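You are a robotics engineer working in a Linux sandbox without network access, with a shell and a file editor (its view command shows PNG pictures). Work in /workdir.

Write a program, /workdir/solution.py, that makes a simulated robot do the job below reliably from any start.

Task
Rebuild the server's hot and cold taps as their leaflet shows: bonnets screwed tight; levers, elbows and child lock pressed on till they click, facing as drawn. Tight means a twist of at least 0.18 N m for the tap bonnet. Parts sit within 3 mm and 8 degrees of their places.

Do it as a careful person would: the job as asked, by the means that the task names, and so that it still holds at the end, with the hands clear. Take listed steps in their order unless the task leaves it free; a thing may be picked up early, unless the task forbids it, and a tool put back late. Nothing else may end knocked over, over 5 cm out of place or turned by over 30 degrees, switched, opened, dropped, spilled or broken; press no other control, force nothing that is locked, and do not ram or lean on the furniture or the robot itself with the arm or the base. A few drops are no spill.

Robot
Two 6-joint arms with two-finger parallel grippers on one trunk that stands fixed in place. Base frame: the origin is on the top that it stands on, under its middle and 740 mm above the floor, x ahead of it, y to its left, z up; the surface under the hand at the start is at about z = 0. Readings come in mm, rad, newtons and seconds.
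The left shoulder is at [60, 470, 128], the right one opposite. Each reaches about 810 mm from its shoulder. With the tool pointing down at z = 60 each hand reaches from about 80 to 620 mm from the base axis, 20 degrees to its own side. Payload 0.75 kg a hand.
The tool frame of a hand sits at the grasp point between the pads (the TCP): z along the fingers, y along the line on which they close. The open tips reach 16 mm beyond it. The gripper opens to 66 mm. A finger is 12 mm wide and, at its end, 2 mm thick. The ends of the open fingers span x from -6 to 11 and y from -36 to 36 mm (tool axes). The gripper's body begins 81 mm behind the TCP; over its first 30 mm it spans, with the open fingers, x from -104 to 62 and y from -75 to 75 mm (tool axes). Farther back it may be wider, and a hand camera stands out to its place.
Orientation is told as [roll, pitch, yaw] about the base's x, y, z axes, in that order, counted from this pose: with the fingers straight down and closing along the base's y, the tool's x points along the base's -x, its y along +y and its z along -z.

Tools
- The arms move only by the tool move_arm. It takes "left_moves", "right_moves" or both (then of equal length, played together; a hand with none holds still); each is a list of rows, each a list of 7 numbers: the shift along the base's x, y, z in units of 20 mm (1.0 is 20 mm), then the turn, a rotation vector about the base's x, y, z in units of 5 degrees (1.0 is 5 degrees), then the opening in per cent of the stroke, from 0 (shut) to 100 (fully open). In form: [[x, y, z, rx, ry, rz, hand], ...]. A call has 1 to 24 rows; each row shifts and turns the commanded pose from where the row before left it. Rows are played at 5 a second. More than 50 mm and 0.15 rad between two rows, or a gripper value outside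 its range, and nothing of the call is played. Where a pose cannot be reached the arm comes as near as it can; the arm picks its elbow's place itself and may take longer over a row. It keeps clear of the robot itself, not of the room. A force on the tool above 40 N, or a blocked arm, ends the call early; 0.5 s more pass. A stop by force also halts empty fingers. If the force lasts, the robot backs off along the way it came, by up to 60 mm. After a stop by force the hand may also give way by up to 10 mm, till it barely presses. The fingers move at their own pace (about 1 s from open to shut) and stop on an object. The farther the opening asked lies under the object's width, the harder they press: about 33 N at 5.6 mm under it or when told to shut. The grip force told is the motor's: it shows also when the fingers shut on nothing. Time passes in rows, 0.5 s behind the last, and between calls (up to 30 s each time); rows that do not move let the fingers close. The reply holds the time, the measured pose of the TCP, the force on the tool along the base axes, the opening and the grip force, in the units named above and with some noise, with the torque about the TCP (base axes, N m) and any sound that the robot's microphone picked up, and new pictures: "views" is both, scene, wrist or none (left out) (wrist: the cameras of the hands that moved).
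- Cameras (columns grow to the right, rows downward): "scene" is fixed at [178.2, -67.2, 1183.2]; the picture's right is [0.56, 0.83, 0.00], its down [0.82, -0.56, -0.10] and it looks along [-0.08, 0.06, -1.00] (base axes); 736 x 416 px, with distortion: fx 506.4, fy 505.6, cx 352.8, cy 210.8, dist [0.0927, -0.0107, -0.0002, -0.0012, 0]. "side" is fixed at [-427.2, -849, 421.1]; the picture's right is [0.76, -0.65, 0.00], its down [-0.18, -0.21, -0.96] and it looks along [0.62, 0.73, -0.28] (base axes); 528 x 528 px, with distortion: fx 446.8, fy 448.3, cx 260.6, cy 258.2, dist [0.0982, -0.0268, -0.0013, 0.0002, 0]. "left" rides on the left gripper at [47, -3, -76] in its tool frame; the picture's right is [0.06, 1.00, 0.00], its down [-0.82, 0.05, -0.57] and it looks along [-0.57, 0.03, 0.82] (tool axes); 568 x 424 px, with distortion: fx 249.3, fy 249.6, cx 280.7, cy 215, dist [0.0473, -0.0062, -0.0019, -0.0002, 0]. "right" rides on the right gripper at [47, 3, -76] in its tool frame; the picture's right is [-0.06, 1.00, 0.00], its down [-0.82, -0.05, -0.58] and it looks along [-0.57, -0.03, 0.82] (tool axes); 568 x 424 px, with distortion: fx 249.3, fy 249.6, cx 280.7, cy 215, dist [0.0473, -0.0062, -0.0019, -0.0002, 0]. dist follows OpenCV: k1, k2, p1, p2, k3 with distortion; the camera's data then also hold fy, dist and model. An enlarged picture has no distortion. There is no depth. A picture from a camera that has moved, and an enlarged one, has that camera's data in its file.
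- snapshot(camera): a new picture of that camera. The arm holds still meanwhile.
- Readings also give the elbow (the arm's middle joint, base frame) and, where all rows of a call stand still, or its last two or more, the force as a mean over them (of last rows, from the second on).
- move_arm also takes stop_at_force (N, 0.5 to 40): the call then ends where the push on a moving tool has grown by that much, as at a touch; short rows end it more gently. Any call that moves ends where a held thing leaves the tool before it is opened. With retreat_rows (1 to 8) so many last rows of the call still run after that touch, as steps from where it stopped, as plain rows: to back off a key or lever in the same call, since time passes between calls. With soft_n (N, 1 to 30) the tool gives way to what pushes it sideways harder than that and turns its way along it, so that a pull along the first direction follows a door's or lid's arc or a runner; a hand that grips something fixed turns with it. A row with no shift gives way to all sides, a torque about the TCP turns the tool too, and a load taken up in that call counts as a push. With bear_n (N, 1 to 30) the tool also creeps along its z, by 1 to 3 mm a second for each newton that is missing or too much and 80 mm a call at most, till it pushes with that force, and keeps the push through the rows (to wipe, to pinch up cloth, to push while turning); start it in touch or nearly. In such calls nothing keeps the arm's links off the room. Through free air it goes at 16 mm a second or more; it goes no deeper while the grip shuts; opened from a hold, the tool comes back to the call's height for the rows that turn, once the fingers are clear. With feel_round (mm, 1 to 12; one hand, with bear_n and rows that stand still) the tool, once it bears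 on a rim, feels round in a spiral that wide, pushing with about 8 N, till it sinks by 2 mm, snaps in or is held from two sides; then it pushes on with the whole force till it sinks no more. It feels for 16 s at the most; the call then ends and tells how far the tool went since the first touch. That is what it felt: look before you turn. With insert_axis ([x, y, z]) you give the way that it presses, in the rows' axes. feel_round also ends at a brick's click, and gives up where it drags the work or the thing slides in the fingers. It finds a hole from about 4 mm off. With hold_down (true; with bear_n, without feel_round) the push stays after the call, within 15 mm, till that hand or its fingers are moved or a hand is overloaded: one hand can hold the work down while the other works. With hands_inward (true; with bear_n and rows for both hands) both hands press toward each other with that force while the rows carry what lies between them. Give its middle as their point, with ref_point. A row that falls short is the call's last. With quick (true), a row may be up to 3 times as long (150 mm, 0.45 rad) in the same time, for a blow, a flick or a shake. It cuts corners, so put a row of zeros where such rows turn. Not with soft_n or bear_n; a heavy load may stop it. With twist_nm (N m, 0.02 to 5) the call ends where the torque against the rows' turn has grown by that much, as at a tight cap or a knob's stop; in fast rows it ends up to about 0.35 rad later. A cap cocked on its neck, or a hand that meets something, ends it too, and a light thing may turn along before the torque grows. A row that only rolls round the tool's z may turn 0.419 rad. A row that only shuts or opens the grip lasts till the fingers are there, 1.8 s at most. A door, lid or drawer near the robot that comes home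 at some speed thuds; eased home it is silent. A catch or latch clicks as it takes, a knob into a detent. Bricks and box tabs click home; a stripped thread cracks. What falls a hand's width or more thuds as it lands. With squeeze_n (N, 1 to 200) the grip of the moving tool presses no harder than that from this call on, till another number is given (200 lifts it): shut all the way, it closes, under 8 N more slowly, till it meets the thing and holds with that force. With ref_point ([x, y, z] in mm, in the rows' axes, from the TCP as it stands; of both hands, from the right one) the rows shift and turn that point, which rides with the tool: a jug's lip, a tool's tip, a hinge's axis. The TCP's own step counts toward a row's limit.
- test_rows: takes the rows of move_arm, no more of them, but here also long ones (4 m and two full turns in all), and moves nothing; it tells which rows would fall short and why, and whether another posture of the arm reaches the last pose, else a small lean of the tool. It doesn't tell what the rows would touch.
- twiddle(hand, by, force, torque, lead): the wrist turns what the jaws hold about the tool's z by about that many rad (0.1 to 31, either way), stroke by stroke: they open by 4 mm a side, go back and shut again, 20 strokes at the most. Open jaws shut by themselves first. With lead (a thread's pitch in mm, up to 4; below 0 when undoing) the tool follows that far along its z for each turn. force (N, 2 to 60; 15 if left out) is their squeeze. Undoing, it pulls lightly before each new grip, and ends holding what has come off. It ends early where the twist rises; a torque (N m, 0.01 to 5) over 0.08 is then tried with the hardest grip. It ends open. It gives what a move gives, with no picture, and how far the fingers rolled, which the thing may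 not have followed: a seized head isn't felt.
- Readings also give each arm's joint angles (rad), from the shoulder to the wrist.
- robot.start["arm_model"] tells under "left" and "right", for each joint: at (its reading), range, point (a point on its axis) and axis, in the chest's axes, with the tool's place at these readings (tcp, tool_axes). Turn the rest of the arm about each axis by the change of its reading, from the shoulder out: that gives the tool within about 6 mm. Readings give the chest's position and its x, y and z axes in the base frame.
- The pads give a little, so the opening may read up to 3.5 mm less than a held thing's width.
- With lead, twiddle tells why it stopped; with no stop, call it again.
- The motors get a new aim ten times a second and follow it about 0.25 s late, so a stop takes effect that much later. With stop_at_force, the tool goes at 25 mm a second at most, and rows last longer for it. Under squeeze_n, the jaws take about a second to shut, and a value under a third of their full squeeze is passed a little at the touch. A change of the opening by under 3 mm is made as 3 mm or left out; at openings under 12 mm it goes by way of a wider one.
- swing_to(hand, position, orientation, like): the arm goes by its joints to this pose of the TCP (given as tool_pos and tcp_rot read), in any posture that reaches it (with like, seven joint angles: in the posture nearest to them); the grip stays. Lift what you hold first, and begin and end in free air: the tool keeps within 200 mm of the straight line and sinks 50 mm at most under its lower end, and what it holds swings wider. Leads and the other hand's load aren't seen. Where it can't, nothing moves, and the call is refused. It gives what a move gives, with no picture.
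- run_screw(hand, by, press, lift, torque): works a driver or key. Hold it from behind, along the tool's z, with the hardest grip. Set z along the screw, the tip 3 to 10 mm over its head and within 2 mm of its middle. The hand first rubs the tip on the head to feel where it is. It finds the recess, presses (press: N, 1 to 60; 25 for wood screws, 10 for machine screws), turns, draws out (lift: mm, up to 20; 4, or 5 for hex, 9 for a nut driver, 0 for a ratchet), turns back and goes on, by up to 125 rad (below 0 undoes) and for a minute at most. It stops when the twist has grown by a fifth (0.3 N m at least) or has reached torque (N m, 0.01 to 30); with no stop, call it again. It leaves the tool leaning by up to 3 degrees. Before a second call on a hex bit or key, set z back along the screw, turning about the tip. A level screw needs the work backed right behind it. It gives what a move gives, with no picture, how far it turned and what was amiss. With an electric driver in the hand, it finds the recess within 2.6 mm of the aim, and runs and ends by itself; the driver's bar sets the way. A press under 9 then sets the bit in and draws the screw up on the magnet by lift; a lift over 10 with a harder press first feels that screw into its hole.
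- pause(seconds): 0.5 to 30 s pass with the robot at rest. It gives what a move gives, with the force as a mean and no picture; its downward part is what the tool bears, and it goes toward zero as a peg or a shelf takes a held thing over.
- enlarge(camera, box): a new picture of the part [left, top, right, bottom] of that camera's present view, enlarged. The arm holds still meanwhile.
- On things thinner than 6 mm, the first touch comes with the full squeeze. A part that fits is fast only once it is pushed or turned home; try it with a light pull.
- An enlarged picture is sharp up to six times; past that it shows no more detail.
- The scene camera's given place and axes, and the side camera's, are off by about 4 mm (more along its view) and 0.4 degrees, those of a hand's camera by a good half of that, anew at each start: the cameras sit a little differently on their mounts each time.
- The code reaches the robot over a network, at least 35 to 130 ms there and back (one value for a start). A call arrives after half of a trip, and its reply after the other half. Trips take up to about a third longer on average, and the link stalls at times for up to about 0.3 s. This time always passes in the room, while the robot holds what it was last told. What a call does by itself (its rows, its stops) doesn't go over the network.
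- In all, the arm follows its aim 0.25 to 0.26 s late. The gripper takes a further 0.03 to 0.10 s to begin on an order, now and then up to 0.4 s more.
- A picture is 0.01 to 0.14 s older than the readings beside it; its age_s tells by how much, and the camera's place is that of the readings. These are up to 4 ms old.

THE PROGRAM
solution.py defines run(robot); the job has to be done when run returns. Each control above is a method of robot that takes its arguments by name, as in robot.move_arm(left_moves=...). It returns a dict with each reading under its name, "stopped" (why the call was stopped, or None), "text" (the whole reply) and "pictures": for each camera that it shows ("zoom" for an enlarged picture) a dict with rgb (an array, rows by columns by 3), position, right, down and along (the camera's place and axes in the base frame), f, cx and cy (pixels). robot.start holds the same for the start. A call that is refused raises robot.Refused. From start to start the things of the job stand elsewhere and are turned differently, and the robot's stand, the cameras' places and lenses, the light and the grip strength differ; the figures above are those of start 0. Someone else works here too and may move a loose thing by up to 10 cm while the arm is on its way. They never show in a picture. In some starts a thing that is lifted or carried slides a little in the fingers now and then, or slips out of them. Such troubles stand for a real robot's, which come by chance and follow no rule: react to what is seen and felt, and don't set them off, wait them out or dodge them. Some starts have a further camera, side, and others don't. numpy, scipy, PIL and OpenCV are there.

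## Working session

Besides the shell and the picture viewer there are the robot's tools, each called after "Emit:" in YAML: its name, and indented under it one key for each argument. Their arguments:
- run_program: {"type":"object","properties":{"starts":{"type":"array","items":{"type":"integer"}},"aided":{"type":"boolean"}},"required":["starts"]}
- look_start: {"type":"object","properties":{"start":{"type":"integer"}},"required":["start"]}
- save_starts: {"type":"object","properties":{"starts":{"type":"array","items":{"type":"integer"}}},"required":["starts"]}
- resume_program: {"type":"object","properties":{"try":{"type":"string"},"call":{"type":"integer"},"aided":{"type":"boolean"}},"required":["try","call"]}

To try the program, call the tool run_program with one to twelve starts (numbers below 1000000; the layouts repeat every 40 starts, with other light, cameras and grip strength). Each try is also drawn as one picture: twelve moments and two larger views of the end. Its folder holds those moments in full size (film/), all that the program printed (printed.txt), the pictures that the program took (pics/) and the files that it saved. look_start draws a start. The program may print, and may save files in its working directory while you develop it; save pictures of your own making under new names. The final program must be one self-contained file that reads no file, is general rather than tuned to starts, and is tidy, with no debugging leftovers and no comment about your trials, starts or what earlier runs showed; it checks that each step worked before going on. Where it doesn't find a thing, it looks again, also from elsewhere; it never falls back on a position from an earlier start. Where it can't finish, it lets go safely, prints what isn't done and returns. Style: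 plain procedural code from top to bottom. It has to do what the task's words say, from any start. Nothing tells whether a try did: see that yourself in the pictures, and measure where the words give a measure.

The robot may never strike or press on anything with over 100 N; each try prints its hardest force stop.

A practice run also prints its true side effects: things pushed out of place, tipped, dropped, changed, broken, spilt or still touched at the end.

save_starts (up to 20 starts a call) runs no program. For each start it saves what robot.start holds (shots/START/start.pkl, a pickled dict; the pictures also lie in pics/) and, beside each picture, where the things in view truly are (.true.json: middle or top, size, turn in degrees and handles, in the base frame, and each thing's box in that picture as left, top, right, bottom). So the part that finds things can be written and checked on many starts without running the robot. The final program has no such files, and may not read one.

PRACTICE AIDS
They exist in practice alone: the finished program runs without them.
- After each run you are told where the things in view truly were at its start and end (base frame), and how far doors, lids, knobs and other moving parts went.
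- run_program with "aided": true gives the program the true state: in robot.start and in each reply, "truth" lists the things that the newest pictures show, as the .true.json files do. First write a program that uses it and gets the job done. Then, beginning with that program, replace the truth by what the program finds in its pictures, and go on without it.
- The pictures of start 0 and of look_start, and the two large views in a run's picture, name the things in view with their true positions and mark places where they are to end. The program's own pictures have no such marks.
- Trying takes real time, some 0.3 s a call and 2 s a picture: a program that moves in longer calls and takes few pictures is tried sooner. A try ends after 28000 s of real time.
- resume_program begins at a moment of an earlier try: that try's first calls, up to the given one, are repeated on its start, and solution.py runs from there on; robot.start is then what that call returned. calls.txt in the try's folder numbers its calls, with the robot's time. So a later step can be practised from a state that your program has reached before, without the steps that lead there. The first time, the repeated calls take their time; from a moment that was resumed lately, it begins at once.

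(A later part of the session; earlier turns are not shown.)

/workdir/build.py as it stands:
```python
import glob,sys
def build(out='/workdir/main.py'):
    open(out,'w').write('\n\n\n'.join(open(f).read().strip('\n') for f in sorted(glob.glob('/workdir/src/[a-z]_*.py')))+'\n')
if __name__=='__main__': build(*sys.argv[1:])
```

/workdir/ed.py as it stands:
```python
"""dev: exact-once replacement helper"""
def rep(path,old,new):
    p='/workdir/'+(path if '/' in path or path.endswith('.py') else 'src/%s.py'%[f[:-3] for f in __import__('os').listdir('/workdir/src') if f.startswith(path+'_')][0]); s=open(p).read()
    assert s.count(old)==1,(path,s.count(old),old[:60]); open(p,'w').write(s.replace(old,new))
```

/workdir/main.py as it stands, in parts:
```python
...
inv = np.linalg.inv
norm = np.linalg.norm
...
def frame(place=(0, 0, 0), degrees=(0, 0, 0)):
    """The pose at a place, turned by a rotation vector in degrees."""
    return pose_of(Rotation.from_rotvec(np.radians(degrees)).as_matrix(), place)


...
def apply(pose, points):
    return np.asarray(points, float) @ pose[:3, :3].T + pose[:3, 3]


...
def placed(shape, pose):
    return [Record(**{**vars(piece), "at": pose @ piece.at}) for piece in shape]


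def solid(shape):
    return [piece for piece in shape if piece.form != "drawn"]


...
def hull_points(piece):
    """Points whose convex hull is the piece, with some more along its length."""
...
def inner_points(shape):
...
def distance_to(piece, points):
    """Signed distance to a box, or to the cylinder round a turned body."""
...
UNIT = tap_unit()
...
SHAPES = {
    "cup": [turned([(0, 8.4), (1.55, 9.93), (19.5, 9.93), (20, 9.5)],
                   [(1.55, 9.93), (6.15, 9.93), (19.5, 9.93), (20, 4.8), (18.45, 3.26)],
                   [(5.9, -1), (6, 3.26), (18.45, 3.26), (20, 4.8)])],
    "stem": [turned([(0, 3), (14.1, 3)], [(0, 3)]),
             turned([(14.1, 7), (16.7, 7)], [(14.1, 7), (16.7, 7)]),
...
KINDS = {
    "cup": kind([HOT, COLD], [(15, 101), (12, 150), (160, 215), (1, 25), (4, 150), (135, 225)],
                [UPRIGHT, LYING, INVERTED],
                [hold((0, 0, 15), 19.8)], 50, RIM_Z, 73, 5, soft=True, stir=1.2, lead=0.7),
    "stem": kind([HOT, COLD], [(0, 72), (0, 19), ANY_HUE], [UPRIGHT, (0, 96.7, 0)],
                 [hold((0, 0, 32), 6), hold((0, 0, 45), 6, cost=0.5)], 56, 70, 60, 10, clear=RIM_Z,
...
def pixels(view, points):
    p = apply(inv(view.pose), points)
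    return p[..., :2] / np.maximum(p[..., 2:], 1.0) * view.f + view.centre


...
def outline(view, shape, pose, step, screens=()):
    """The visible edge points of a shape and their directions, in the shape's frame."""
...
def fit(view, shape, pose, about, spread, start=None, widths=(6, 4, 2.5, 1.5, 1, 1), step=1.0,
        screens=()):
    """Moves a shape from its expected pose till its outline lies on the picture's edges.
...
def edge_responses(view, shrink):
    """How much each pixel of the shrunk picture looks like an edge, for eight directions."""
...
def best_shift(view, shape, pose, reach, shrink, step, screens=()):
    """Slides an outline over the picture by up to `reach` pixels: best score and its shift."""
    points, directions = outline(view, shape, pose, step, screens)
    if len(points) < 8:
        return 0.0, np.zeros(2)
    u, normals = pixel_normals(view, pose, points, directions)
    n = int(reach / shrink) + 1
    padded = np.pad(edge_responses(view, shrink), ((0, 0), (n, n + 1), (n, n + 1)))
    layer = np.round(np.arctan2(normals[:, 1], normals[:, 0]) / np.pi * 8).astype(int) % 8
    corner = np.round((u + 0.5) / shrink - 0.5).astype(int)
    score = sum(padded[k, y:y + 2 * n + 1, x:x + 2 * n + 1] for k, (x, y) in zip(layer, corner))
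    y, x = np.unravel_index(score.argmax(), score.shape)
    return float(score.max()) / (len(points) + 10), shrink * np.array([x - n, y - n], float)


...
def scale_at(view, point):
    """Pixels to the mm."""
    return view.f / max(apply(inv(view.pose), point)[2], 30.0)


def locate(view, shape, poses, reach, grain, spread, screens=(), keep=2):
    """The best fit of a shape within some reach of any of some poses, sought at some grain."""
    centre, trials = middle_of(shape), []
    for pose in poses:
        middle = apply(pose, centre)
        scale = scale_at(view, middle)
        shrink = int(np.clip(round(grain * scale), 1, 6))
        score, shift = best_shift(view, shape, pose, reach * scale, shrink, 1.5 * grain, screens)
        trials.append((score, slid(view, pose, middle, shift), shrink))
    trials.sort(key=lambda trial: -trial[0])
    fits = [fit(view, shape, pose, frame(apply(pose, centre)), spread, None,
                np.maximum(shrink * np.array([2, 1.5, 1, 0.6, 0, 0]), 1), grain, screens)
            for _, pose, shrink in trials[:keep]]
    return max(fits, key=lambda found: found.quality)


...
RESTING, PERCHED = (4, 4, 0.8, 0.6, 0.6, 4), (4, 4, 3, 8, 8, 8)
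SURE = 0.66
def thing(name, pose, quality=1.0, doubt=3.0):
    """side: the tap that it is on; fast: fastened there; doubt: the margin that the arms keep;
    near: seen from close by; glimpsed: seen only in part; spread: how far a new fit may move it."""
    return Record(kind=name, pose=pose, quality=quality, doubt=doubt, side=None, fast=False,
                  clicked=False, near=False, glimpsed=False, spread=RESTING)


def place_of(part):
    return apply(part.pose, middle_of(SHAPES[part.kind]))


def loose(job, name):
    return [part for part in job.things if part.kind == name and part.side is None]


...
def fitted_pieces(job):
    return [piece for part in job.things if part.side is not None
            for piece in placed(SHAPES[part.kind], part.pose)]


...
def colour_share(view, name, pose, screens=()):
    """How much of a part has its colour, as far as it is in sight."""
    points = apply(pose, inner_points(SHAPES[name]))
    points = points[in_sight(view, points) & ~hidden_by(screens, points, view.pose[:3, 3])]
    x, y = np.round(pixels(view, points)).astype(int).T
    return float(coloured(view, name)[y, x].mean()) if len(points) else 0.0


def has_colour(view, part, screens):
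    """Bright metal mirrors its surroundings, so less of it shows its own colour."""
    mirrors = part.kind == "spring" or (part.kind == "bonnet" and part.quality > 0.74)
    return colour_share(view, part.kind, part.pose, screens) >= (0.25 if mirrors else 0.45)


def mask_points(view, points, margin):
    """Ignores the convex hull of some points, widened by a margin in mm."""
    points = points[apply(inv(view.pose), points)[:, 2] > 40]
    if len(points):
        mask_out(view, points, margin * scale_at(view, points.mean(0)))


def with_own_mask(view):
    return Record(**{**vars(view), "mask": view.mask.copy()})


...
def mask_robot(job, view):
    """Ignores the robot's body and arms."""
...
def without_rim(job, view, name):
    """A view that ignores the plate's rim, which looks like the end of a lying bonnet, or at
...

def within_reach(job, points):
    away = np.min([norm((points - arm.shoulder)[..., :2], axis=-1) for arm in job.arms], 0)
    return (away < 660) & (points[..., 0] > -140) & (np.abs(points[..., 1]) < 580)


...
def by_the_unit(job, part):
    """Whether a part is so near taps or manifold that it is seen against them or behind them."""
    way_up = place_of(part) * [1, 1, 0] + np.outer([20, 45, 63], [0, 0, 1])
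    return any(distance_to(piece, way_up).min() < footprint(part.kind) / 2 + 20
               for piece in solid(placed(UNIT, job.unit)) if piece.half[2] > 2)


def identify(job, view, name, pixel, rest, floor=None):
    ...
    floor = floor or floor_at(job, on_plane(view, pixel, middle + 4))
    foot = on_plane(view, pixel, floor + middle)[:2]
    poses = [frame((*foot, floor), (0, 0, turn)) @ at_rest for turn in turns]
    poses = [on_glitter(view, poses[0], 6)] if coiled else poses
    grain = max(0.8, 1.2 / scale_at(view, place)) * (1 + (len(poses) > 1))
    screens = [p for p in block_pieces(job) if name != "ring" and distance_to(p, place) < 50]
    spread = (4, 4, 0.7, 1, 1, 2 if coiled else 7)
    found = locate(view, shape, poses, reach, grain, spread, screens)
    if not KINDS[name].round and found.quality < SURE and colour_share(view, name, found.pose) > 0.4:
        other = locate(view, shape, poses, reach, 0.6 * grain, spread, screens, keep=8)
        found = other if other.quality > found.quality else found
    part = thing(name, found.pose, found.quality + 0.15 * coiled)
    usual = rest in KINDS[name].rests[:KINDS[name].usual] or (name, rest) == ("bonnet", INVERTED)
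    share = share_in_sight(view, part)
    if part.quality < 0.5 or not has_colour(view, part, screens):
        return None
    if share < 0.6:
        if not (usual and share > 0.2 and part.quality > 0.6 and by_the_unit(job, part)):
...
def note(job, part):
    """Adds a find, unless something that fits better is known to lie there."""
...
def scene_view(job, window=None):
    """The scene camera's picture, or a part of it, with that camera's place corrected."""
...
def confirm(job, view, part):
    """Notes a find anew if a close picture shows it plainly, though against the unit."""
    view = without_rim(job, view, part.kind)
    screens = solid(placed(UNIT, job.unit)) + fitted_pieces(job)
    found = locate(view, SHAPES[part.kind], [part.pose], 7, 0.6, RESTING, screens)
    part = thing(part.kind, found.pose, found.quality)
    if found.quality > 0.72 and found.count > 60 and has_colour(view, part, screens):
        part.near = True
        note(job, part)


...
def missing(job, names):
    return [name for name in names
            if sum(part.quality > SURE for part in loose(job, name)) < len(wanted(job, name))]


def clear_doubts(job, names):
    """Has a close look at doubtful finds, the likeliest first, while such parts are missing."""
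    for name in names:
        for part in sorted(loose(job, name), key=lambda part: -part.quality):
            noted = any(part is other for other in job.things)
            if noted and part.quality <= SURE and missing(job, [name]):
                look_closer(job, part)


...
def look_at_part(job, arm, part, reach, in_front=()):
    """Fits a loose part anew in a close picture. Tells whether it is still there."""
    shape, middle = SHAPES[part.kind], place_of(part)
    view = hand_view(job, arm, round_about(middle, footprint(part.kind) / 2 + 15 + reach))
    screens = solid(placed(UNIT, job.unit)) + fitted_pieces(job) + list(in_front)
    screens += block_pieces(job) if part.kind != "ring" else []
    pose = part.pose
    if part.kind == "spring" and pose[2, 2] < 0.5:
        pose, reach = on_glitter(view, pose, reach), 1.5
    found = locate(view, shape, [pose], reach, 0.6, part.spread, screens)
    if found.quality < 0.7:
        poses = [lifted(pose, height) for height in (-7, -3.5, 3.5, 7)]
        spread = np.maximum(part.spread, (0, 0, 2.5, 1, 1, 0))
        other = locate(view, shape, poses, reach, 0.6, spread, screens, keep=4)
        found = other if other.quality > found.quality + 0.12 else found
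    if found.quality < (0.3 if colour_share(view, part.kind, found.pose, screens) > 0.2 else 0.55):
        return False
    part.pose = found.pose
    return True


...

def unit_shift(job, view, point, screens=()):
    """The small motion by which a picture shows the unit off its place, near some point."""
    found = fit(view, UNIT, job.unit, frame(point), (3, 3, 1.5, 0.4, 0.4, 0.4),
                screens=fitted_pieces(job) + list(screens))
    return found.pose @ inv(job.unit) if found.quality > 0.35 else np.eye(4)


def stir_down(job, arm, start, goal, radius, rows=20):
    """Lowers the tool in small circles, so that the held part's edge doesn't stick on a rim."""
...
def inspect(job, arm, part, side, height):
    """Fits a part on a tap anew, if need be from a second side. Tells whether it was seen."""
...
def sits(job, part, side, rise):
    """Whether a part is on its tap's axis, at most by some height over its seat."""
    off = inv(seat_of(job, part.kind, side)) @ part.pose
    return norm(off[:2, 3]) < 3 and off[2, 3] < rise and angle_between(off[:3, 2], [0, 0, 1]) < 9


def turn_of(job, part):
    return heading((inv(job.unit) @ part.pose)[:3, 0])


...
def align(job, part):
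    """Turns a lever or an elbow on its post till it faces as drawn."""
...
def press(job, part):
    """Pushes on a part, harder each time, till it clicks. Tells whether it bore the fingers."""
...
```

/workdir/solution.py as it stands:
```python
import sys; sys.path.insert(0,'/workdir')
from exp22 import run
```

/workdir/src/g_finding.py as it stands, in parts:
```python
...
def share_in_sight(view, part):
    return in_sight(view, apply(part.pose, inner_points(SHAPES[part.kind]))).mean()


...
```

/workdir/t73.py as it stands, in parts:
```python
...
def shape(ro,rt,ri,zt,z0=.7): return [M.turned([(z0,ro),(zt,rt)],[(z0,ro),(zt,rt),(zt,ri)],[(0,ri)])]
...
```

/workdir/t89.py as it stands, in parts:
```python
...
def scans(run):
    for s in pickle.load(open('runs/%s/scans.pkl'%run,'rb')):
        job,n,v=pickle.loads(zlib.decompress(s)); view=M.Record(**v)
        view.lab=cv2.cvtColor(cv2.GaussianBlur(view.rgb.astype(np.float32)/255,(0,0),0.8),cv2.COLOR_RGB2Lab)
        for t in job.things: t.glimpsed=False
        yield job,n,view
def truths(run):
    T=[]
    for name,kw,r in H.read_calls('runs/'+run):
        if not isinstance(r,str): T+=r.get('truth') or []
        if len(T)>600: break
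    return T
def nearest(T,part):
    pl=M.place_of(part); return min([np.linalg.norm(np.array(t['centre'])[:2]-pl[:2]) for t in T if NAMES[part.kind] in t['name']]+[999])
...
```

```bash
cd /workdir && cp main.py tmp/main_c15a.py && cat > tmp/e.py <<'EOF'
from ed import rep
rep('c','''    padded = np.pad(edge_responses(view, shrink), ((0, 0), (n, n + 1), (n, n + 1)))
''','''    responses = edge_responses(view, shrink)
    heeded = cv2.resize(view.mask, responses.shape[:0:-1], interpolation=cv2.INTER_NEAREST) == 0
    padded = np.pad(responses * heeded, ((0, 0), (n, n + 1), (n, n + 1)))
''')
rep('c','''    return max(fits, key=lambda found: found.quality)''','''    return max(fits, key=lambda found: found.quality * min(found.count / 30, 1))''')
rep('g','''def within_reach(job, points):''','''def unit_pieces(job):
    return solid(placed(UNIT, job.unit)) + fitted_pieces(job)


def unit_shift(job, view, point, screens=()):
    """The small motion by which a picture shows the unit off its place, near some point."""
    found = fit(view, UNIT, job.unit, frame(point), (3, 3, 1.5, 0.4, 0.4, 0.4),
                screens=fitted_pieces(job) + list(screens))
    return found.pose @ inv(job.unit) if found.quality > 0.35 else np.eye(4)


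def without_unit(job, view, point):
    """A view that ignores the unit's own edges, but not what is seen against it."""
    view, pose = with_own_mask(view), unit_shift(job, view, point) @ job.unit
    points, _ = outline(view, UNIT, pose, 0.5, fitted_pieces(job))
    for pixel in np.round(pixels(view, apply(pose, points))).astype(int).tolist():
        cv2.circle(view.mask, pixel, max(1, round(0.8 * scale_at(view, point))), 1, -1)
    return view


def within_reach(job, points):''')
rep('j','''def unit_shift(job, view, point, screens=()):
    """The small motion by which a picture shows the unit off its place, near some point."""
    found = fit(view, UNIT, job.unit, frame(point), (3, 3, 1.5, 0.4, 0.4, 0.4),
                screens=fitted_pieces(job) + list(screens))
    return found.pose @ inv(job.unit) if found.quality > 0.35 else np.eye(4)


''','')
rep('j','''    screens = solid(placed(UNIT, job.unit)) + fitted_pieces(job) + list(in_front)
''','''    view = without_unit(job, view, middle) if by_the_unit(job, part) else view
    screens = unit_pieces(job) + list(in_front)
''')
rep('g','''    if not KINDS[name].round and found.quality < SURE and colour_share(view, name, found.pose) > 0.4:
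        other''','''    hopeful = found.quality < SURE and colour_share(view, name, found.pose) > 0.4
    if hopeful and not KINDS[name].round:
        other''')
rep('i','''    view = without_rim(job, view, part.kind)
    screens = solid(placed(UNIT, job.unit)) + fitted_pieces(job)
    found = locate(view, SHAPES[part.kind], [part.pose], 7, 0.6, RESTING, screens)
    part = thing(part.kind, found.pose, found.quality)
    if found.quality > 0.72 and found.count > 60 and has_colour(view, part, screens):
        part.near = True
        note(job, part)
''','''    view, screens = without_unit(job, view, place_of(part)), unit_pieces(job)
    found = locate(view, SHAPES[part.kind], [part.pose], 7, 0.6, RESTING, screens)
    again = thing(part.kind, found.pose, max(found.quality, (found.quality + part.quality) / 2))
    if again.quality > 0.72 and found.count > 60 and has_colour(view, again, screens):
        again.near = True
        note(job, again)


def search_plate(job, names):
    """Looks from above for missing parts that stand on the plate, against the unit or behind it."""
    plate, screens = placed(UNIT, job.unit)[1], unit_pieces(job)
    u = np.clip(pixels(job.scene, hull_points(plate)), 12, np.array(job.scene.size) - 12)
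    view = scene_view(job, [int(x) for x in np.r_[u.min(0) - 12, u.max(0) + 12]])
    view = without_unit(job, view, plate.at[:3, 3])
    mask_robot(job, view)
    spots = apply(plate.at, [(x, y, 2) for x in range(-63, 64, 9) for y in range(-108, 109, 9)])
    spots = spots[np.min([distance_to(piece, spots + [0, 0, 15]) for piece in screens], 0) > 4]
    for name in names:
        for other in loose(job, name):
            mask_points(view, apply(other.pose, inner_points(SHAPES[name])), 3)
        found = locate(view, SHAPES[name], map(frame, spots), 4.5, 0.8, RESTING, screens, keep=10)
        part = thing(name, found.pose, found.quality)
        if found.quality > 0.6 and found.count > 40 and has_colour(view, part, screens):
            note(job, part)
''')
rep('i','''    clear_doubts(job, names)
    unseen = spots if everywhere else unseen
''','''    search_plate(job, [name for name in missing(job, names) if name in ("stem", "spring")])
    clear_doubts(job, names)
    unseen = spots if everywhere else unseen
''')
EOF
./py tmp/e.py && python build.py && cat src/a_geometry.py | sed -n 1,222p | grep -n "def " ; sed -n 1,217p src/d_arms.py
```

```text
21:def unit(v):
26:def pose_of(axes, place):
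32:def frame(place=(0, 0, 0), degrees=(0, 0, 0)):
37:def swing(point, degrees):
42:def motion(six):
47:def six_of(pose):
52:def apply(pose, points):
56:def lifted(pose, height):
60:def level_ways(step):
66:def angle_between(a, b):
70:def heading(v):
77:def turned(profile, rings=(), bore=(), at=np.eye(4)):
86:def box(half, at, rounding=0.0):
91:def drawn(points):
95:def placed(shape, pose):
99:def solid(shape):
103:def middle_of(shape):
109:def hull_points(piece):
119:def heights_of(shape, pose):
124:def inner_points(shape):
133:def covering_balls(shape, margin):
145:def round_about(point, radius):
149:def encloses(piece, points, skin=0.15):
159:def distance_to(piece, points):
170:def along_line(a, b, step):
176:def edges_of(piece, eye, step):
207:def hidden_by(shape, points, eye):

# -------------------------------------------------------------------------------------- arms
# Joint angles q are the true ones, counted alike for both arms; a reading is q - offsets.

HANDS = ("left", "right")
FINGERS_DOWN = np.diag([-1.0, 1.0, -1.0])
LOWEST = np.array([-2.4, -1.6, 0.3, -2.3, 0.3, -2.9])
HIGHEST = np.array([2.4, 1.17, 2.85, 2.3, 2.12, 2.9])
FRICTION = np.array([2.2, 3.5, 7.0, 1.5, 2.5, 2.0]) / 1000
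STROKE = 66.0


def read_pose(reply, hand):
    axes = Rotation.from_euler("xyz", reply[hand + "_tcp_rot"]).as_matrix() @ FINGERS_DOWN
    return pose_of(axes, reply[hand + "_tool_pos"])


def arm_links(arm, q):
    """The tool's pose, the elbow and the wrist for one or many sets of joint angles."""
    yaw, rise = q[..., 0], q[..., 1] + arm.bend
    elbow = arm.shoulder + arm.upper * np.stack(
        [np.cos(yaw) * np.sin(rise), np.sin(yaw) * np.sin(rise), np.cos(rise)], -1)
    forearm = Rotation.from_euler("ZY", np.stack([yaw, q[..., 1] + q[..., 2] - np.pi / 2], -1))
    wrist = elbow + arm.fore * forearm.apply([1, 0, 0])
    axes = (forearm * Rotation.from_euler("XYX", q[..., 3:])).as_matrix()
    axes = axes[..., [2, 1, 0]] * [-1, 1, 1]
    return pose_of(axes, wrist + arm.tool * axes[..., 2]), elbow, wrist


def tool_pose(arm, q):
    return arm_links(arm, q)[0]


def joints_for(arm, pose):
    """Joint angles for one or many poses; too far a pose gets the arm stretched straight."""
    wrist = pose[..., :3, 3] - arm.tool * pose[..., :3, 2] - arm.shoulder
    far = norm(wrist, axis=-1)
    upper, fore = arm.upper, arm.fore
    at_shoulder = np.arccos(np.clip((far ** 2 + upper ** 2 - fore ** 2) / (2 * far * upper), -1, 1))
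    at_elbow = np.arccos(np.clip((upper ** 2 + fore ** 2 - far ** 2) / (2 * upper * fore), -1, 1))
    yaw = np.arctan2(wrist[..., 1], wrist[..., 0])
    shoulder = np.arccos(wrist[..., 2] / far) - at_shoulder - arm.bend
    elbow = np.pi - at_elbow + arm.bend
    forearm = Rotation.from_euler("ZY", np.stack([yaw, shoulder + elbow - np.pi / 2], -1))
    hand = Rotation.from_matrix((pose[..., :3, :3] * [-1, 1, 1])[..., [2, 1, 0]])
    return np.concatenate([np.stack([yaw, shoulder, elbow], -1),
                           (forearm.inv() * hand).as_euler("XYX")], -1)


def in_range(arm, q):
    q = q - arm.offsets
    return ((q > LOWEST) & (q < HIGHEST)).all(-1)


def make_arm(start, hand):
    """offsets: the readings' errors; mount: the camera's pose in the tool frame; order: the pose
    last ordered; lag: how far the joints have lately stayed behind their orders."""
    model = start["arm_model"][hand]
    shoulder, elbow, wrist = np.array(model["point"])[[1, 3, 5]]
    upper = elbow - shoulder
    out = np.cross(model["axis"][1], [0, 0, 1])
    picture = start["pictures"][hand]
    read = read_pose(start, hand)
    arm = Record(hand=hand, side=np.sign(shoulder[1]),
                 shoulder=shoulder + np.round(start["chest position"]), upper=norm(upper),
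                 bend=np.arctan2(upper @ out, upper[2]) - model["at"][1],
                 fore=norm(wrist - elbow), tool=norm(model["tcp"] - wrist),
                 offsets=np.zeros(6), given_mount=inv(read) @ camera_pose(picture),
                 lens=make_view(picture), order=read, order_known=False, opening=STROKE,
                 lag=np.zeros(6))
    arm.mount = arm.given_mount
    return arm


def take_readings(job, reply):
    job.reply = reply
    for arm in job.arms:
        arm.q = joints_for(arm, read_pose(reply, arm.hand)) + arm.offsets
        arm.pose = tool_pose(arm, arm.q)
        arm.width = reply[arm.hand + "_width"]
    return reply


def drag(arm, q):
    """How far the joints' orders lie beyond them: a part for weight, and a part for friction."""
    pose, _, wrist = arm_links(arm, q)
    wrist, tool = (norm(p[..., :2] - arm.shoulder[:2], axis=-1) for p in (wrist, pose[..., :3, 3]))
    weight, friction = np.zeros(np.shape(q)), np.zeros(np.shape(q)) + FRICTION
    weight[..., 1] = 0.001 - 2.45e-5 * (wrist + tool)
    weight[..., 2] = -0.0045 - 6e-5 * (tool - wrist)
    friction[..., 1] += 1.6e-5 * (wrist + tool)
    return weight + arm.lag, friction


def orders_for(arm, path):
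    """Joint orders that lead along a path although each joint sticks within a band of friction."""
    orders, rest, sense = [], arm.q, np.zeros(6)
    for q, weight, friction in zip(path, *drag(arm, np.array(path))):
        moves = np.abs(q - rest) > 7e-4
        sense = np.where(moves, np.sign(q - rest), sense)
        rest = np.where(moves, q, rest)
        orders.append(q - arm.offsets + weight + sense * friction)
    return np.array(orders), sense


def play(job, arm, poses, **options):
    """Orders a run of poses, one a row. Tells whether it was played to its end."""
    rows, last = [], arm.order
    for pose in poses:
        shift = pose[:3, 3] - last[:3, 3]
        turn = Rotation.from_matrix(pose[:3, :3] @ last[:3, :3].T).as_rotvec()
        count = int(max(norm(shift) / 48, norm(turn) / 0.145)) + 1
        row = np.r_[shift / 20 / count, np.degrees(turn) / 5 / count, arm.opening / STROKE * 100]
        rows += [[float(x) for x in row]] * count
        last = pose
    for first in range(0, len(rows), 24):
        reply = job.robot.move_arm(**{arm.hand + "_moves": rows[first:first + 24]}, **options)
        take_readings(job, reply)
        job.clicks += "snap" in reply["text"]
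        if reply["stopped"] or "out of reach" in reply["text"]:
            arm.order, arm.order_known = resting_order(arm), False
            if "commanded pose is now the measured one" in reply["text"]:
                arm.order = read_pose(reply, arm.hand)
            return False
    arm.order = last
    return True


def resting_order(arm):
    return tool_pose(arm, arm.q - arm.offsets + drag(arm, arm.q)[0])


def renew_order(job, arm):
    """The ordered pose drifts, and after a stop it is known only roughly. In free air, this sets
    it anew."""
    order = resting_order(arm)
    angles = Rotation.from_matrix(order[:3, :3] @ FINGERS_DOWN).as_euler("xyz")
    try:
        take_readings(job, job.robot.swing_to(
            hand=arm.hand, position=order[:3, 3].tolist(), orientation=angles.tolist(),
            like=job.reply[arm.hand + "_joint angles"]))
        arm.order, arm.order_known = order, True
    except job.robot.Refused:
        pass


def follow(job, arm, path, free=True, **options):
    """Moves through a list of joint angles, one a row."""
    orders, sense = orders_for(arm, path)
    done = play(job, arm, tool_pose(arm, orders), **options)
    if done and free:
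        arm.lag = np.clip(arm.lag + 0.35 * np.abs(sense) * (path[-1] - arm.q), -0.03, 0.03)
    return done


def straight(start, goal, step, degrees=7.0):
    """Poses along the straight line, without its start."""
    shift = goal[:3, 3] - start[:3, 3]
    turn = Rotation.from_matrix(goal[:3, :3] @ start[:3, :3].T).as_rotvec()
    count = int(max(norm(shift) / step, np.degrees(norm(turn)) / degrees)) + 1
    share = np.arange(1, count + 1)[:, None] / count
    return pose_of(Rotation.from_rotvec(turn * share).as_matrix() @ start[:3, :3],
                   start[:3, 3] + shift * share)


def glide(job, arm, goal, step=15.0, **options):
    """Moves the tool straight to a pose."""
    return follow(job, arm, joints_for(arm, straight(arm.pose, goal, step)), **options)


def set_grip(job, arm, opening, **options):
    arm.opening = float(np.clip(opening, 0, STROKE))
    return play(job, arm, [resting_order(arm)], **options)


def shut(job, arm, squeeze):
    """Shuts the fingers and waits till they hold."""
    set_grip(job, arm, 0, squeeze_n=squeeze)
    for _ in range(3):
        if job.reply[arm.hand + "_gripper_force"] < 0.6 * min(squeeze, 25):
            take_readings(job, job.robot.pause(seconds=0.6))


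def holds_something(job, arm):
    """Waits till the shutting fingers stand, and tells whether there is something between them."""
    for _ in range(8):
        width = arm.width
        take_readings(job, job.robot.pause(seconds=0.6))
        if width - arm.width < 0.3:
            break
    return arm.width > 1.5


def hand_view(job, arm, points=None):
    """A picture from the hand's camera, enlarged as far as still shows some points."""
    lens = arm.lens
    lens.pose = arm.pose @ arm.mount
    u = np.array([(0, 0), lens.size]) if points is None else pixels(lens, points)
    view = make_view(shrunk(take_picture(job, arm.hand, lens, u, 4.0), 560), lens.pose)
    for cuts in (FINGER_CUTS[:2], FINGER_CUTS[1:3], FINGER_CUTS[2:4]):
        corners = np.array([(c[i], c[j], c[0]) for c in cuts for i in (1, 2) for j in (3, 4)])
        for finger in finger_points(corners, arm.width):
            mask_out(view, apply(arm.pose, finger), 2 + view.f / (150 if cuts[0, 0] > 0 else 50))
    return view


def take_picture(job, camera, lens, u, most):
    """The part of a camera's view that holds the pixels u."""
    size = np.array(lens.size, float)
    low, high = np.clip(u.min(0), 0, size), np.clip(u.max(0), 0, size)
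    share = max(((high - low) / size).max(), 1 / most)
    if share > 0.9:
        return job.robot.snapshot(camera=camera)["pictures"][camera]
    corner = np.clip((low + high - share * size) / 2, 0, size - share * size)
    window = [int(round(x)) for x in np.r_[corner, corner + share * size]]
    return job.robot.enlarge(camera=camera, box=window)["pictures"]["zoom"]
```

```bash
cd /workdir && cat > tmp/e.py <<'EOF'
from ed import rep
rep('i','''    again = thing(part.kind, found.pose, max(found.quality, (found.quality + part.quality) / 2))
    if again.quality > 0.72 and found.count > 60 and has_colour(view, again, screens):
        again.near = True
        note(job, again)
''','''    least = np.clip(1.4 - part.quality, 0.55, 0.72)
    part = thing(part.kind, found.pose, max(found.quality, 0.72))
    if found.quality > least and found.count > 50 and has_colour(view, part, screens):
        part.near = True
        note(job, part)
''')
rep('i','''def search_plate(job, names):
    """Looks from above for missing parts that stand on the plate, against the unit or behind it."""
''','''def search_plate(job, name):
    """Looks from above for a part that stands on the plate, against the unit or behind it."""
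''')
rep('i','''    mask_robot(job, view)
    spots = apply''','''    mask_robot(job, view)
    for other in loose(job, name):
        mask_points(view, apply(other.pose, inner_points(SHAPES[name])), 3)
    spots = apply''')
rep('i','''    for name in names:
        for other in loose(job, name):
            mask_points(view, apply(other.pose, inner_points(SHAPES[name])), 3)
        found = locate(view, SHAPES[name], map(frame, spots), 4.5, 0.8, RESTING, screens, keep=10)
        part = thing(name, found.pose, found.quality)
        if found.quality > 0.6 and found.count > 40 and has_colour(view, part, screens):
            note(job, part)
''','''    found = locate(view, SHAPES[name], map(frame, spots), 4.5, 0.8, RESTING, screens, keep=10)
    part = thing(name, found.pose, found.quality)
    if found.quality > 0.6 and found.count > 40 and has_colour(view, part, screens):
        part.quality = 0.5 if refuted(job, part) else part.quality
        note(job, part)
''')
rep('i','''    search_plate(job, [name for name in missing(job, names) if name in ("stem", "spring")])
''','''    for name in missing(job, [name for name in names if name in ("stem", "spring")]):
        search_plate(job, name)
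''')
rep('g','''        refuted = any(norm(place_of(part) - place) < 12 for place in job.found_empty)
        if part.glimpsed:
            if part.kind in sought and not refuted and share_in_sight(view, part) > 0.2:
''','''        if part.glimpsed:
            if part.kind in sought and not refuted(job, part) and share_in_sight(view, part) > 0.2:
''')
rep('g','''0.5 if refuted else part.quality''','''0.5 if refuted(job, part) else part.quality''')
rep('g','''def wanted(job, name):''','''def refuted(job, part):
    return any(norm(place_of(part) - place) < 12 for place in job.found_empty)


def wanted(job, name):''')
rep('k','''    screens = placed(UNIT, job.unit) + fitted_pieces(others)''','''    screens = placed(UNIT, job.unit) + fitted_pieces(others)''')
EOF
./py tmp/e.py && python build.py && ls runs/*/scans.pkl | tr '\n' ' ' ; cat > t104.py <<'EOF'
"""dev: search_plate on stored scene views"""
import sys,pickle,numpy as np,harness as H,cv2,main as M,t89,time,itertools
sys.modules['M']=M
for run in sys.argv[1:]:
    T=t89.truths(run); best=None
    for job,n,view in itertools.islice(t89.scans(run),18):
        if view.pose[2,3]<900: continue
        P=M.hull_points(M.placed(M.UNIT,job.unit)[1]); u=M.pixels(view,P); c=M.pixels(view,P.mean(0)); d=np.linalg.norm((c-np.array(view.size)/2)/view.size)
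        if best is None or d<best[0]: best=(d,job,n,view)
    d,job,n,view=best; M.scene_view=lambda job,w: view; out=[]
    for name in ('stem','spring'):
        job.things=[t for t in job.things if t.kind not in M.KINDS]; job.found_empty=[]; job.scene=view
        M.search_plate(job,name)
        out+=['%s %s q%.2f %s'%(name,M.apply(M.inv(job.unit),M.place_of(p))[:2].round(),p.quality,'TRUE' if t89.nearest(T,p)<10 else 'false') for p in M.loose(job,name)]
    print(run,n,'%.2f'%d,out,flush=True)
EOF
time ./py t104.py $(ls runs/*/scans.pkl | cut -d/ -f2) 2>&1 | cut -c1-150
```

```text
runs/055_start1028/scans.pkl runs/055_start1036/scans.pkl runs/055_start1038/scans.pkl runs/055_start1041/scans.pkl runs/055_start1043/scans.pkl runs/055_start1044/scans.pkl runs/055_start1045/scans.pkl runs/055_start1048/scans.pkl runs/055_start1049/scans.pkl runs/055_start1050/scans.pkl runs/055_start1051/scans.pkl runs/055_start1053/scans.pkl runs/061_start1065/scans.pkl runs/061_start1067/scans.pkl runs/061_start1068/scans.pkl runs/061_start1069/scans.pkl runs/061_start1070/scans.pkl runs/061_start1071/scans.pkl runs/061_start1072/scans.pkl runs/061_start1073/scans.pkl runs/061_start1074/scans.pkl runs/061_start1075/scans.pkl runs/061_start1076/scans.pkl runs/061_start1079/scans.pkl Traceback (most recent call last):
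  File "/workdir/t104.py", line 10, in <module>
    d,job,n,view=best; M.scene_view=lambda job,w: view; out=[]
    ^^^^^^^^^^^^
TypeError: cannot unpack non-iterable NoneType object
real	0m5.139s
user	0m4.373s
sys	0m0.739s
```

```bash
cd /workdir && sed -i 's/    d,job,n,view=best;/    if best is None: print(run,"none"); continue\n    d,job,n,view=best;/' t104.py && time ./py t104.py $(ls runs/*/scans.pkl | cut -d/ -f2) 2>&1 | cut -c1-150
```

```text
055_start1028 none
055_start1036 41 0.44 []
055_start1038 39 0.33 []
055_start1041 39 0.44 []
055_start1043 44 0.17 []
055_start1044 42 0.32 ['stem [ 62. -92.] q0.77 TRUE', 'spring [ 74. -85.] q0.69 false']
055_start1045 43 0.42 ['stem [29. 85.] q0.80 TRUE', 'spring [33. 83.] q0.73 false']
055_start1048 42 0.36 []
055_start1049 44 0.34 ['stem [ 28. -40.] q0.76 false']
055_start1050 42 0.43 ['spring [-3. 71.] q0.78 TRUE']
055_start1051 none
055_start1053 41 0.42 ['stem [ 29. -40.] q0.63 false', 'spring [ 34. -28.] q0.64 false']
061_start1065 41 0.30 []
061_start1067 45 0.31 ['stem [ 14. -89.] q0.92 TRUE', 'spring [ 29. -40.] q0.75 false']
061_start1068 42 0.35 []
061_start1069 45 0.45 []
061_start1070 44 0.36 []
061_start1071 45 0.31 []
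061_start1072 none
061_start1073 45 0.33 []
061_start1074 45 0.47 ['stem [28.  0.] q0.61 false', 'spring [31.  2.] q0.76 TRUE']
061_start1075 45 0.45 []
061_start1076 41 0.34 []
061_start1079 41 0.23 ['stem [88. -3.] q0.94 TRUE']
real	2m52.492s
user	2m45.115s
sys	0m5.466s
```

```bash
cd /workdir && cat > tmp/e.py <<'EOF'
from ed import rep
rep('i','''def search_plate(job, name):
    """Looks from above for a part that stands on the plate, against the unit or behind it."""
''','''def search_plate(job):
    """Looks from above for a stem that stands on the plate, against the unit or behind it."""
''')
rep('i','''    for other in loose(job, name):
        mask_points(view, apply(other.pose, inner_points(SHAPES[name])), 3)
''','''    for other in job.things:
        if other.kind in KINDS and other.quality > SURE:
            mask_points(view, apply(other.pose, inner_points(SHAPES[other.kind])), 3)
''')
rep('i','''    spots = spots[np.min([distance_to(piece, spots + [0, 0, 15]) for piece in screens], 0) > 4]
    found = locate(view, SHAPES[name], map(frame, spots), 4.5, 0.8, RESTING, screens, keep=10)
    part = thing(name, found.pose, found.quality)
''','''    room = [distance_to(piece, spots + [0, 0, up]) for piece in screens for up in (15, 48)]
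    poses = [frame(spot) for spot in spots[np.min(room, 0) > 4]]
    found = locate(view, SHAPES["stem"], poses, 4.5, 0.8, RESTING, screens, keep=10)
    part = thing("stem", found.pose, found.quality)
''')
rep('i','''    for name in missing(job, [name for name in names if name in ("stem", "spring")]):
        search_plate(job, name)
''','''    if "stem" in missing(job, names):
        search_plate(job)
''')
EOF
./py tmp/e.py && python build.py && sed -i "s/for name in ('stem','spring')/for name in ('stem',)/; s/M.search_plate(job,name)/M.search_plate(job)/" t104.py && time ./py t104.py 055_start1044 055_start1045 055_start1049 055_start1053 061_start1067 061_start1074 061_start1079 2>&1 | cut -c1-150; cat src/h_planning.py
```

```text
055_start1044 42 0.32 ['stem [ 62. -92.] q0.77 TRUE']
055_start1045 43 0.42 ['stem [29. 85.] q0.80 TRUE']
055_start1049 44 0.34 ['stem [ 28. -40.] q0.76 false']
055_start1053 41 0.42 ['stem [ 29. -40.] q0.63 false']
061_start1067 45 0.31 ['stem [ 14. -89.] q0.92 TRUE']
061_start1074 45 0.47 ['stem [28.  0.] q0.62 false']
061_start1079 41 0.23 ['stem [88. -3.] q0.94 TRUE']


# ---------------------------------------------------------------------------------- planning

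ROOM_FOR_FINGERS = 9.0
RELAY_COST = 3.0


def seat_of(job, name, side, height=None, turn=0):
    """The pose of a fitted part, or of one held over its place."""
    spec = KINDS[name]
    height = spec.seat if height is None else height
    return job.unit @ frame((spec.x, side * TAP_Y, height), (0, 0, turn))


def nearest_arm(job, point):
    return min(job.arms, key=lambda arm: norm(point - arm.shoulder))


def cheapest(plans):
    return min(plans, key=lambda plan: plan.cost, default=Record(cost=np.inf))


def imagined(job, things):
    return Record(**{**vars(job), "things": things})


def posture_costs(job, arm, poses, starts, width, without=(), load=()):
    """How awkward it is to come down to some tool poses; infinite where it can't be done."""
    low, high = joints_for(arm, poses), joints_for(arm, starts)
    costs = np.full(len(poses), np.inf)
    ok = in_range(arm, low) & in_range(arm, high) & (high[:, 2] > 0.42)
    if ok.any():
        low, high = low[ok], high[ok]
        room = clearance(job, arm, np.vstack(np.linspace(low, high, 4)), width, without, load)
        room = room.reshape(4, -1)
        lean = angle_between(poses[ok, :3, 2], [0, 0, -1])
        cost = ((lean / 35) ** 2 + (low[:, 5] / 2.2) ** 2 + (low[:, 3] / 1.0) ** 2
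                + (np.maximum(0.8 - high[:, 2], 0) / 0.3) ** 2 + np.maximum(low[:, 4] - 1.95, 0) * 3
                + (np.maximum(low[:, 2] - 2.5, 0) / 0.2) ** 2 * (0.5 + lean / 20)
                + 1.5 * np.exp(-room[:3].min(0).clip(-2) / 3) + 1.5 * np.exp(-room[3].clip(0) / 6)
                + 3 * np.maximum(-room.min(0), 0))
        costs[ok] = np.where(room.min(0) > -1.5, cost, np.inf)
    for failed, penalty in job.failed_grips:
        apart = six_of(inv(failed) @ poses)
        costs += penalty * ((norm(apart[:, :3], axis=1) < 12) & (norm(apart[:, 3:], axis=1) < 0.4))
    return costs


def hover_height(part, grip):
    """How far over a grip the hand stops to look: clear of any part that may stand there."""
    top = heights_of(SHAPES[part.kind], part.pose)[1]
    return max(top + 25, 62) - apply(part.pose @ grip, PINCH)[2]


def ways_to_pick(job, arm, part, slants=(0,)):
    """The grips that an arm can take on a part, as tool poses in its frame, the cheapest first."""
    ways, leans = [], np.arange(-180, 180, 7.5)
    from_above = pose_of(FINGERS_DOWN, 0) @ frame(-PINCH)
    leaning = np.array([frame(degrees=(0, lean, 0)) for lean in leans])
    for rank, way in enumerate(KINDS[part.kind].holds):
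        options = []
        for start in way.frames:
            for slant in slants if abs((part.pose @ start)[2, 1]) < 0.2 else ():
                grips = start @ leaning @ frame(degrees=(slant, 0, 0)) @ from_above
                options += [Record(grip=grip, width=way.width, sort=(rank, lean, slant))
                            for grip, lean in zip(grips, leans) if (part.pose @ grip)[2, 2] < -0.55]
        if options:
            poses = part.pose @ np.array([option.grip for option in options])
            above = lifted(poses, hover_height(part, options[0].grip))
            costs = posture_costs(job, arm, poses, above, way.width + ROOM_FOR_FINGERS, [part])
            for option, cost in zip(options, costs):
                option.cost = cost + way.cost + abs(option.sort[2]) / 5
            ways += [option for option in options if option.cost < np.inf]
    return sorted(ways, key=lambda way: way.cost)


def with_sight(job, costs, cameras, point, radius):
    """Adds to the cheaper costs for what the unit or the robot's body hides round a point."""
    screens = placed(UNIT, job.unit) + robot_body(job)
    around = round_about(point, radius)[[0, 1, 3, 4]]
    seeing = np.full(len(costs), np.inf)
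    for i in np.argsort(costs):
        if costs[i] < seeing.min():
            seeing[i] = costs[i] + 1.5 * hidden_by(screens, around, cameras[i, :3, 3]).sum()
    return seeing


def target_of(poses, above, extra, lean=65, side=None, yielding=(), hooked=None):
    """Poses to which a part may be brought, those from which it comes, and their extra costs.
    lean: the most that the tool may lean; side: the tap; yielding: things that may be brushed;
    hooked: the spring into which a stem is put."""
    return Record(poses=poses, above=above, extra=np.array(extra), lean=lean, side=side,
                  yielding=list(yielding), hooked=hooked)


def goal_costs(job, arm, part, grip, width, target, more_lean=0):
    """How awkward each of a target's poses is for a part that is held in some grip."""
    grip = grip @ KINDS[part.kind].cant
    poses, above = target.poses @ grip, target.above @ grip
    if target.hooked:
        load = covering_balls(placed(SHAPES[part.kind], inv(grip)), 0.5)
        costs = posture_costs(job, arm, poses, above, width, [part, target.hooked], load)
        costs = with_sight(job, costs + target.extra, poses @ arm.mount, place_of(target.hooked), 5)
    else:
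        costs = posture_costs(job, arm, poses, above, width + KINDS[part.kind].opens,
                              [part] + target.yielding) + target.extra
    lean = angle_between(poses[:, :3, 2], [0, 0, -1])
    return np.where(lean < target.lean + more_lean, costs, np.inf)


def plan_move(job, arm, part, ways, target, *further):
    """The best of some grips with which the arm can bring a part to a target, and further ones."""
    best, tried = Record(cost=np.inf), set()
    for way in ways:
        if way.cost + target.extra.min() >= best.cost:
            break
        if not (KINDS[part.kind].round and way.sort in tried):
            tried.add(way.sort)
            cost = way.cost + sum(goal_costs(job, arm, part, way.grip, way.width, each).min()
                                  for each in (target, *further))
            best = cheapest([best, Record(cost=cost, arm=arm, part=part, way=way, target=target,
                                          held=None)])
    return best


def tap_target(job, name, side):
    """The poses in which a part may be let go on its tap; a wrong heading costs extra."""
    spec, turns = KINDS[name], np.arange(-180, 180, 15)
    poses = np.array([seat_of(job, name, side, spec.let_go, turn) for turn in turns])
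    extra = np.where(spec.round | (turns == 0), 0, 1.5 + np.abs(turns) / 90)
    return target_of(poses, lifted(poses, spec.clear + 14 - spec.let_go), extra, spec.lean, side,
                     [part for part in job.things if name == "ring" and part.side == side])


def plan_fitting(job, part, side):
    target = tap_target(job, part.kind, side)
    return cheapest(plan_move(job, arm, part, ways_to_pick(job, arm, part), target)
                    for arm in job.arms)


def free_spots(job, part, side):
    """A few places on the top, well apart, where a part for some tap can be put down."""
    spots = np.array([(x, y, 0.0) for x in range(0, 460, 20) for y in range(-340, 341, 20)])
    room = np.min([distance_to(piece, spots + [0, 0, height]) for height in (5, 100)
                   for piece, _ in obstacles(job, [part])], 0) - footprint(part.kind) / 2
    far = [norm((spots - nearest_arm(job, place).shoulder)[:, :2], axis=1)
           for place in (place_of(part), seat_of(job, part.kind, side)[:3, 3])]
    costs = np.maximum(np.abs(np.array(far) - 380) - 90, 0).sum(0) + 3 * np.maximum(70 - room, 0)
    chosen = []
    for i in np.argsort(costs):
        if room[i] > 25 and len(chosen) < 4 and all(norm(spots[i] - s) > 90 for s in chosen):
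            chosen.append(spots[i])
    return chosen


def onward_cost(job, part, side):
    """What it takes to go on from a pose: to fit the part, or else to stand it upright first."""
    halfway = [way.cost + RELAY_COST + 4 for arm in job.arms for way in ways_to_pick(job, arm, part)
               if way.grip[2, 2] < -0.62 and part.pose[2, 2] < 0.5]
    return min([plan_fitting(job, part, side).cost, 20] + halfway)


def plan_relay(job, part, side):
    """Where to put a part down so that it can be fitted, or stood upright, more easily."""
    name, best, spots = part.kind, Record(cost=np.inf), free_spots(job, part, side)
    ways = [ways_to_pick(job, arm, part) for arm in job.arms]
    if not any(ways):
        ways = [ways_to_pick(job, arm, part, (-20, -10, 10, 20)) for arm in job.arms]
    others = imagined(job, [other for other in job.things if other is not part])
    lying = [rest for rest in KINDS[name].rests if abs(resting(name, rest)[2, 2]) < 0.2]
    lying.sort(key=lambda rest: -(resting(name, rest)[2] @ part.pose[2]))
    choices = [(UPRIGHT, spots, 16)] + [(rest, [spot], 22 if i else 16)
                                        for i, spot in enumerate(spots) for rest in lying]
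    for rest, places, good_enough in choices if spots and any(ways) else ():
        poses, extra = [], []
        if best.cost < good_enough:
            continue
        for spot in places:
            for turn in range(0, 360, 30):
                poses.append(frame(spot, (0, 0, turn)) @ resting(name, rest))
                if turn == 0 or not (rest == UPRIGHT and KINDS[name].round):
                    onward = onward_cost(others, thing(name, poses[-1]), side)
                extra.append(RELAY_COST + onward)
        target = target_of(np.array(poses), lifted(np.array(poses), 40), extra)
        best = cheapest([best] + [plan_move(job, arm, part, own, target)
                                  for arm, own in zip(job.arms, ways)])
    return best


def shut_in(job, spring):
    """Whether a spring stands under a tap, or so near the unit that the fingers hardly fit."""
    if spring.pose[2, 2] < 0.9:
        return False
    way_up = place_of(spring) + np.outer(np.arange(10, 70, 5), [0, 0, 1])
    stems = [thing("stem", seat_of(job, "stem", side), doubt=0.5) for side in (HOT, COLD)]
    ways = [way for arm in job.arms for way in ways_to_pick(imagined(job, stems), arm, spring)]
    return cheapest(ways).cost > 5 or any(distance_to(piece, way_up).min() < 7.5
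                                          for piece in solid(placed(UNIT, job.unit)))


def plan_hooking(job, spring):
    """How to put a stem's end into a spring, at a slant where there is no room above it."""
    poses, extra = [], []
    for tilt, axis in [(0, np.zeros(3)), *product((12, 24, 34), level_ways(30))]:
        slanted = frame(spring.pose[:3, 3] + [0, 0, 12], tilt * axis)
        poses += [slanted @ frame((0, 0, tilt / 10 - 6), (0, 0, turn))
                  for turn in range(0, 360, 30)]
        extra += [tilt / 15] * 12
    target = target_of(np.array(poses), np.array(poses) @ frame((0, 0, 75)), extra, hooked=spring)
    onward = tap_target(job, "stem", wanted(job, "stem")[0])
    return cheapest(
        plan_move(job, arm, stem, [way for way in ways_to_pick(job, arm, stem) if way.sort[0] == 1
                                   and abs(way.sort[1]) < 31], target, onward)
        for stem in likeliest(job, "stem") for arm in job.arms)


def likeliest(job, name):
    return sorted(loose(job, name), key=lambda part: -part.quality)[:len(wanted(job, name))]


def choose_plan(job, name):
    """The next move for the parts of one kind: which of them goes to which tap, and how."""
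    sides = wanted(job, name)
    for spring in likeliest(job, "spring") if name == "stem" else ():
        plan = plan_hooking(job, spring) if shut_in(job, spring) else cheapest([])
        if plan.cost < np.inf:
            return plan
    pairings = [[(part, side, plan_fitting(job, part, side))
                 for part, side in zip(likeliest(job, name), order)]
                for order in (sides, sides[::-1])[:len(sides)]]
    pairing = min(pairings, key=lambda pairs: sum(min(plan.cost, 12) for _, _, plan in pairs))
    for part, side, plan in sorted(pairing, key=lambda pair: pair[2].cost):
        if plan.cost > RELAY_COST + 1:
            plan = cheapest([plan, plan_relay(job, part, side)])
        if plan.cost < np.inf:
            return plan
    return None
real	0m37.729s
user	0m35.719s
sys	0m1.779s
```

```bash
cd /workdir && cat > tmp/e.py <<'EOF'
from ed import rep
rep('i','''    room = [distance_to(piece, spots + [0, 0, up]) for piece in screens for up in (15, 48)]
    poses = [frame(spot) for spot in spots[np.min(room, 0) > 4]]
    found = locate(view, SHAPES["stem"], poses, 4.5, 0.8, RESTING, screens, keep=10)
    part = thing("stem", found.pose, found.quality)
    if found.quality > 0.6 and found.count > 40 and has_colour(view, part, screens):
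        part.quality = 0.5 if refuted(job, part) else part.quality
        note(job, part)
''','''
    def room_at(spot):
        return min(distance_to(piece, spot + [(0, 0, 15), (0, 0, 48)]).min() for piece in screens)

    poses = [frame(spot) for spot in spots if room_at(spot) > 4]
    found = locate(view, SHAPES["stem"], poses, 4.5, 0.8, RESTING, screens, keep=10)
    part = thing("stem", found.pose, found.quality)
    plain = found.quality > 0.6 and found.count > 40 and has_colour(view, part, screens)
    if plain and room_at(found.pose[:3, 3]) > 2.5:
        part.quality = 0.5 if refuted(job, part) else part.quality
        note(job, part)
''')
# lever
rep('b','''95, 108.2, 99, 15, round=False''','''95, 108.2, 97.5, 15, round=False''')
rep('k','''        if not inspect(job, arm, part, part.side, spec.seat + 1):
            return False
    return abs(turn_of(job, part)) < 6''','''        if not (inspect(job, arm, part, part.side, spec.seat + 1)
                and sits(job, part, part.side, 5.5)):
            return False
    return abs(turn_of(job, part)) < 6''')
rep('k','''        if not part.clicked and (spec.round or align(job, part)):
            pushes += press(job, part)
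''','''        if not (part.clicked or spec.round or align(job, part)):
            return False
        if not part.clicked:
            pushes += press(job, part)
''')
EOF
./py tmp/e.py && python build.py && time ./py t104.py 055_start1049 061_start1079 2>&1 | cut -c1-150; cat sol.sh mkat.py
```

```text
055_start1049 44 0.34 []
061_start1079 41 0.23 ['stem [88. -3.] q0.94 TRUE']
#!/bin/bash
printf "import sys; sys.path.insert(0,'/workdir')\nimport devrun\ndef run(robot): devrun.run(robot,$1,$2)\n" > /workdir/solution.py
"""dev: replay a run offline; store the job as it is before the calls after N1,N2..., and all hand views"""
import sys,pickle,harness as H,devrun
run,Ns=sys.argv[1],sorted(map(int,sys.argv[2:])); d='/workdir/runs/'+run; M=devrun.load_main(d+'/main_used.py')
rb=H.Replay(d,open('/dev/null','w')); H.STATE['n']=0; box={}; tr=M.take_readings; hv=M.hand_view
def t(job,r): box['job']=job; return tr(job,r)
M.take_readings=t
def dump(name,*more):
    job=box['job']; r=job.robot; job.robot=None; pickle.dump((job,H.STATE['n'],*more),open(d+'/%s_%d.pkl'%(name,H.STATE['n']),'wb')); job.robot=r
def h(job,arm,*a):
    v=hv(job,arm,*a)
    if H.STATE['n'] in Ns: dump('view',v,arm.hand)
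    return v
M.hand_view=h
class R:
    start=rb.start; Refused=rb.Refused
    def __getattr__(s,name):
        if H.STATE['n'] in Ns: dump('at')
        if H.STATE['n']>=Ns[-1]: print('done',run); sys.exit()
        return getattr(rb,name)
M.run(R())
real	0m13.409s
user	0m12.400s
sys	0m1.017s
```

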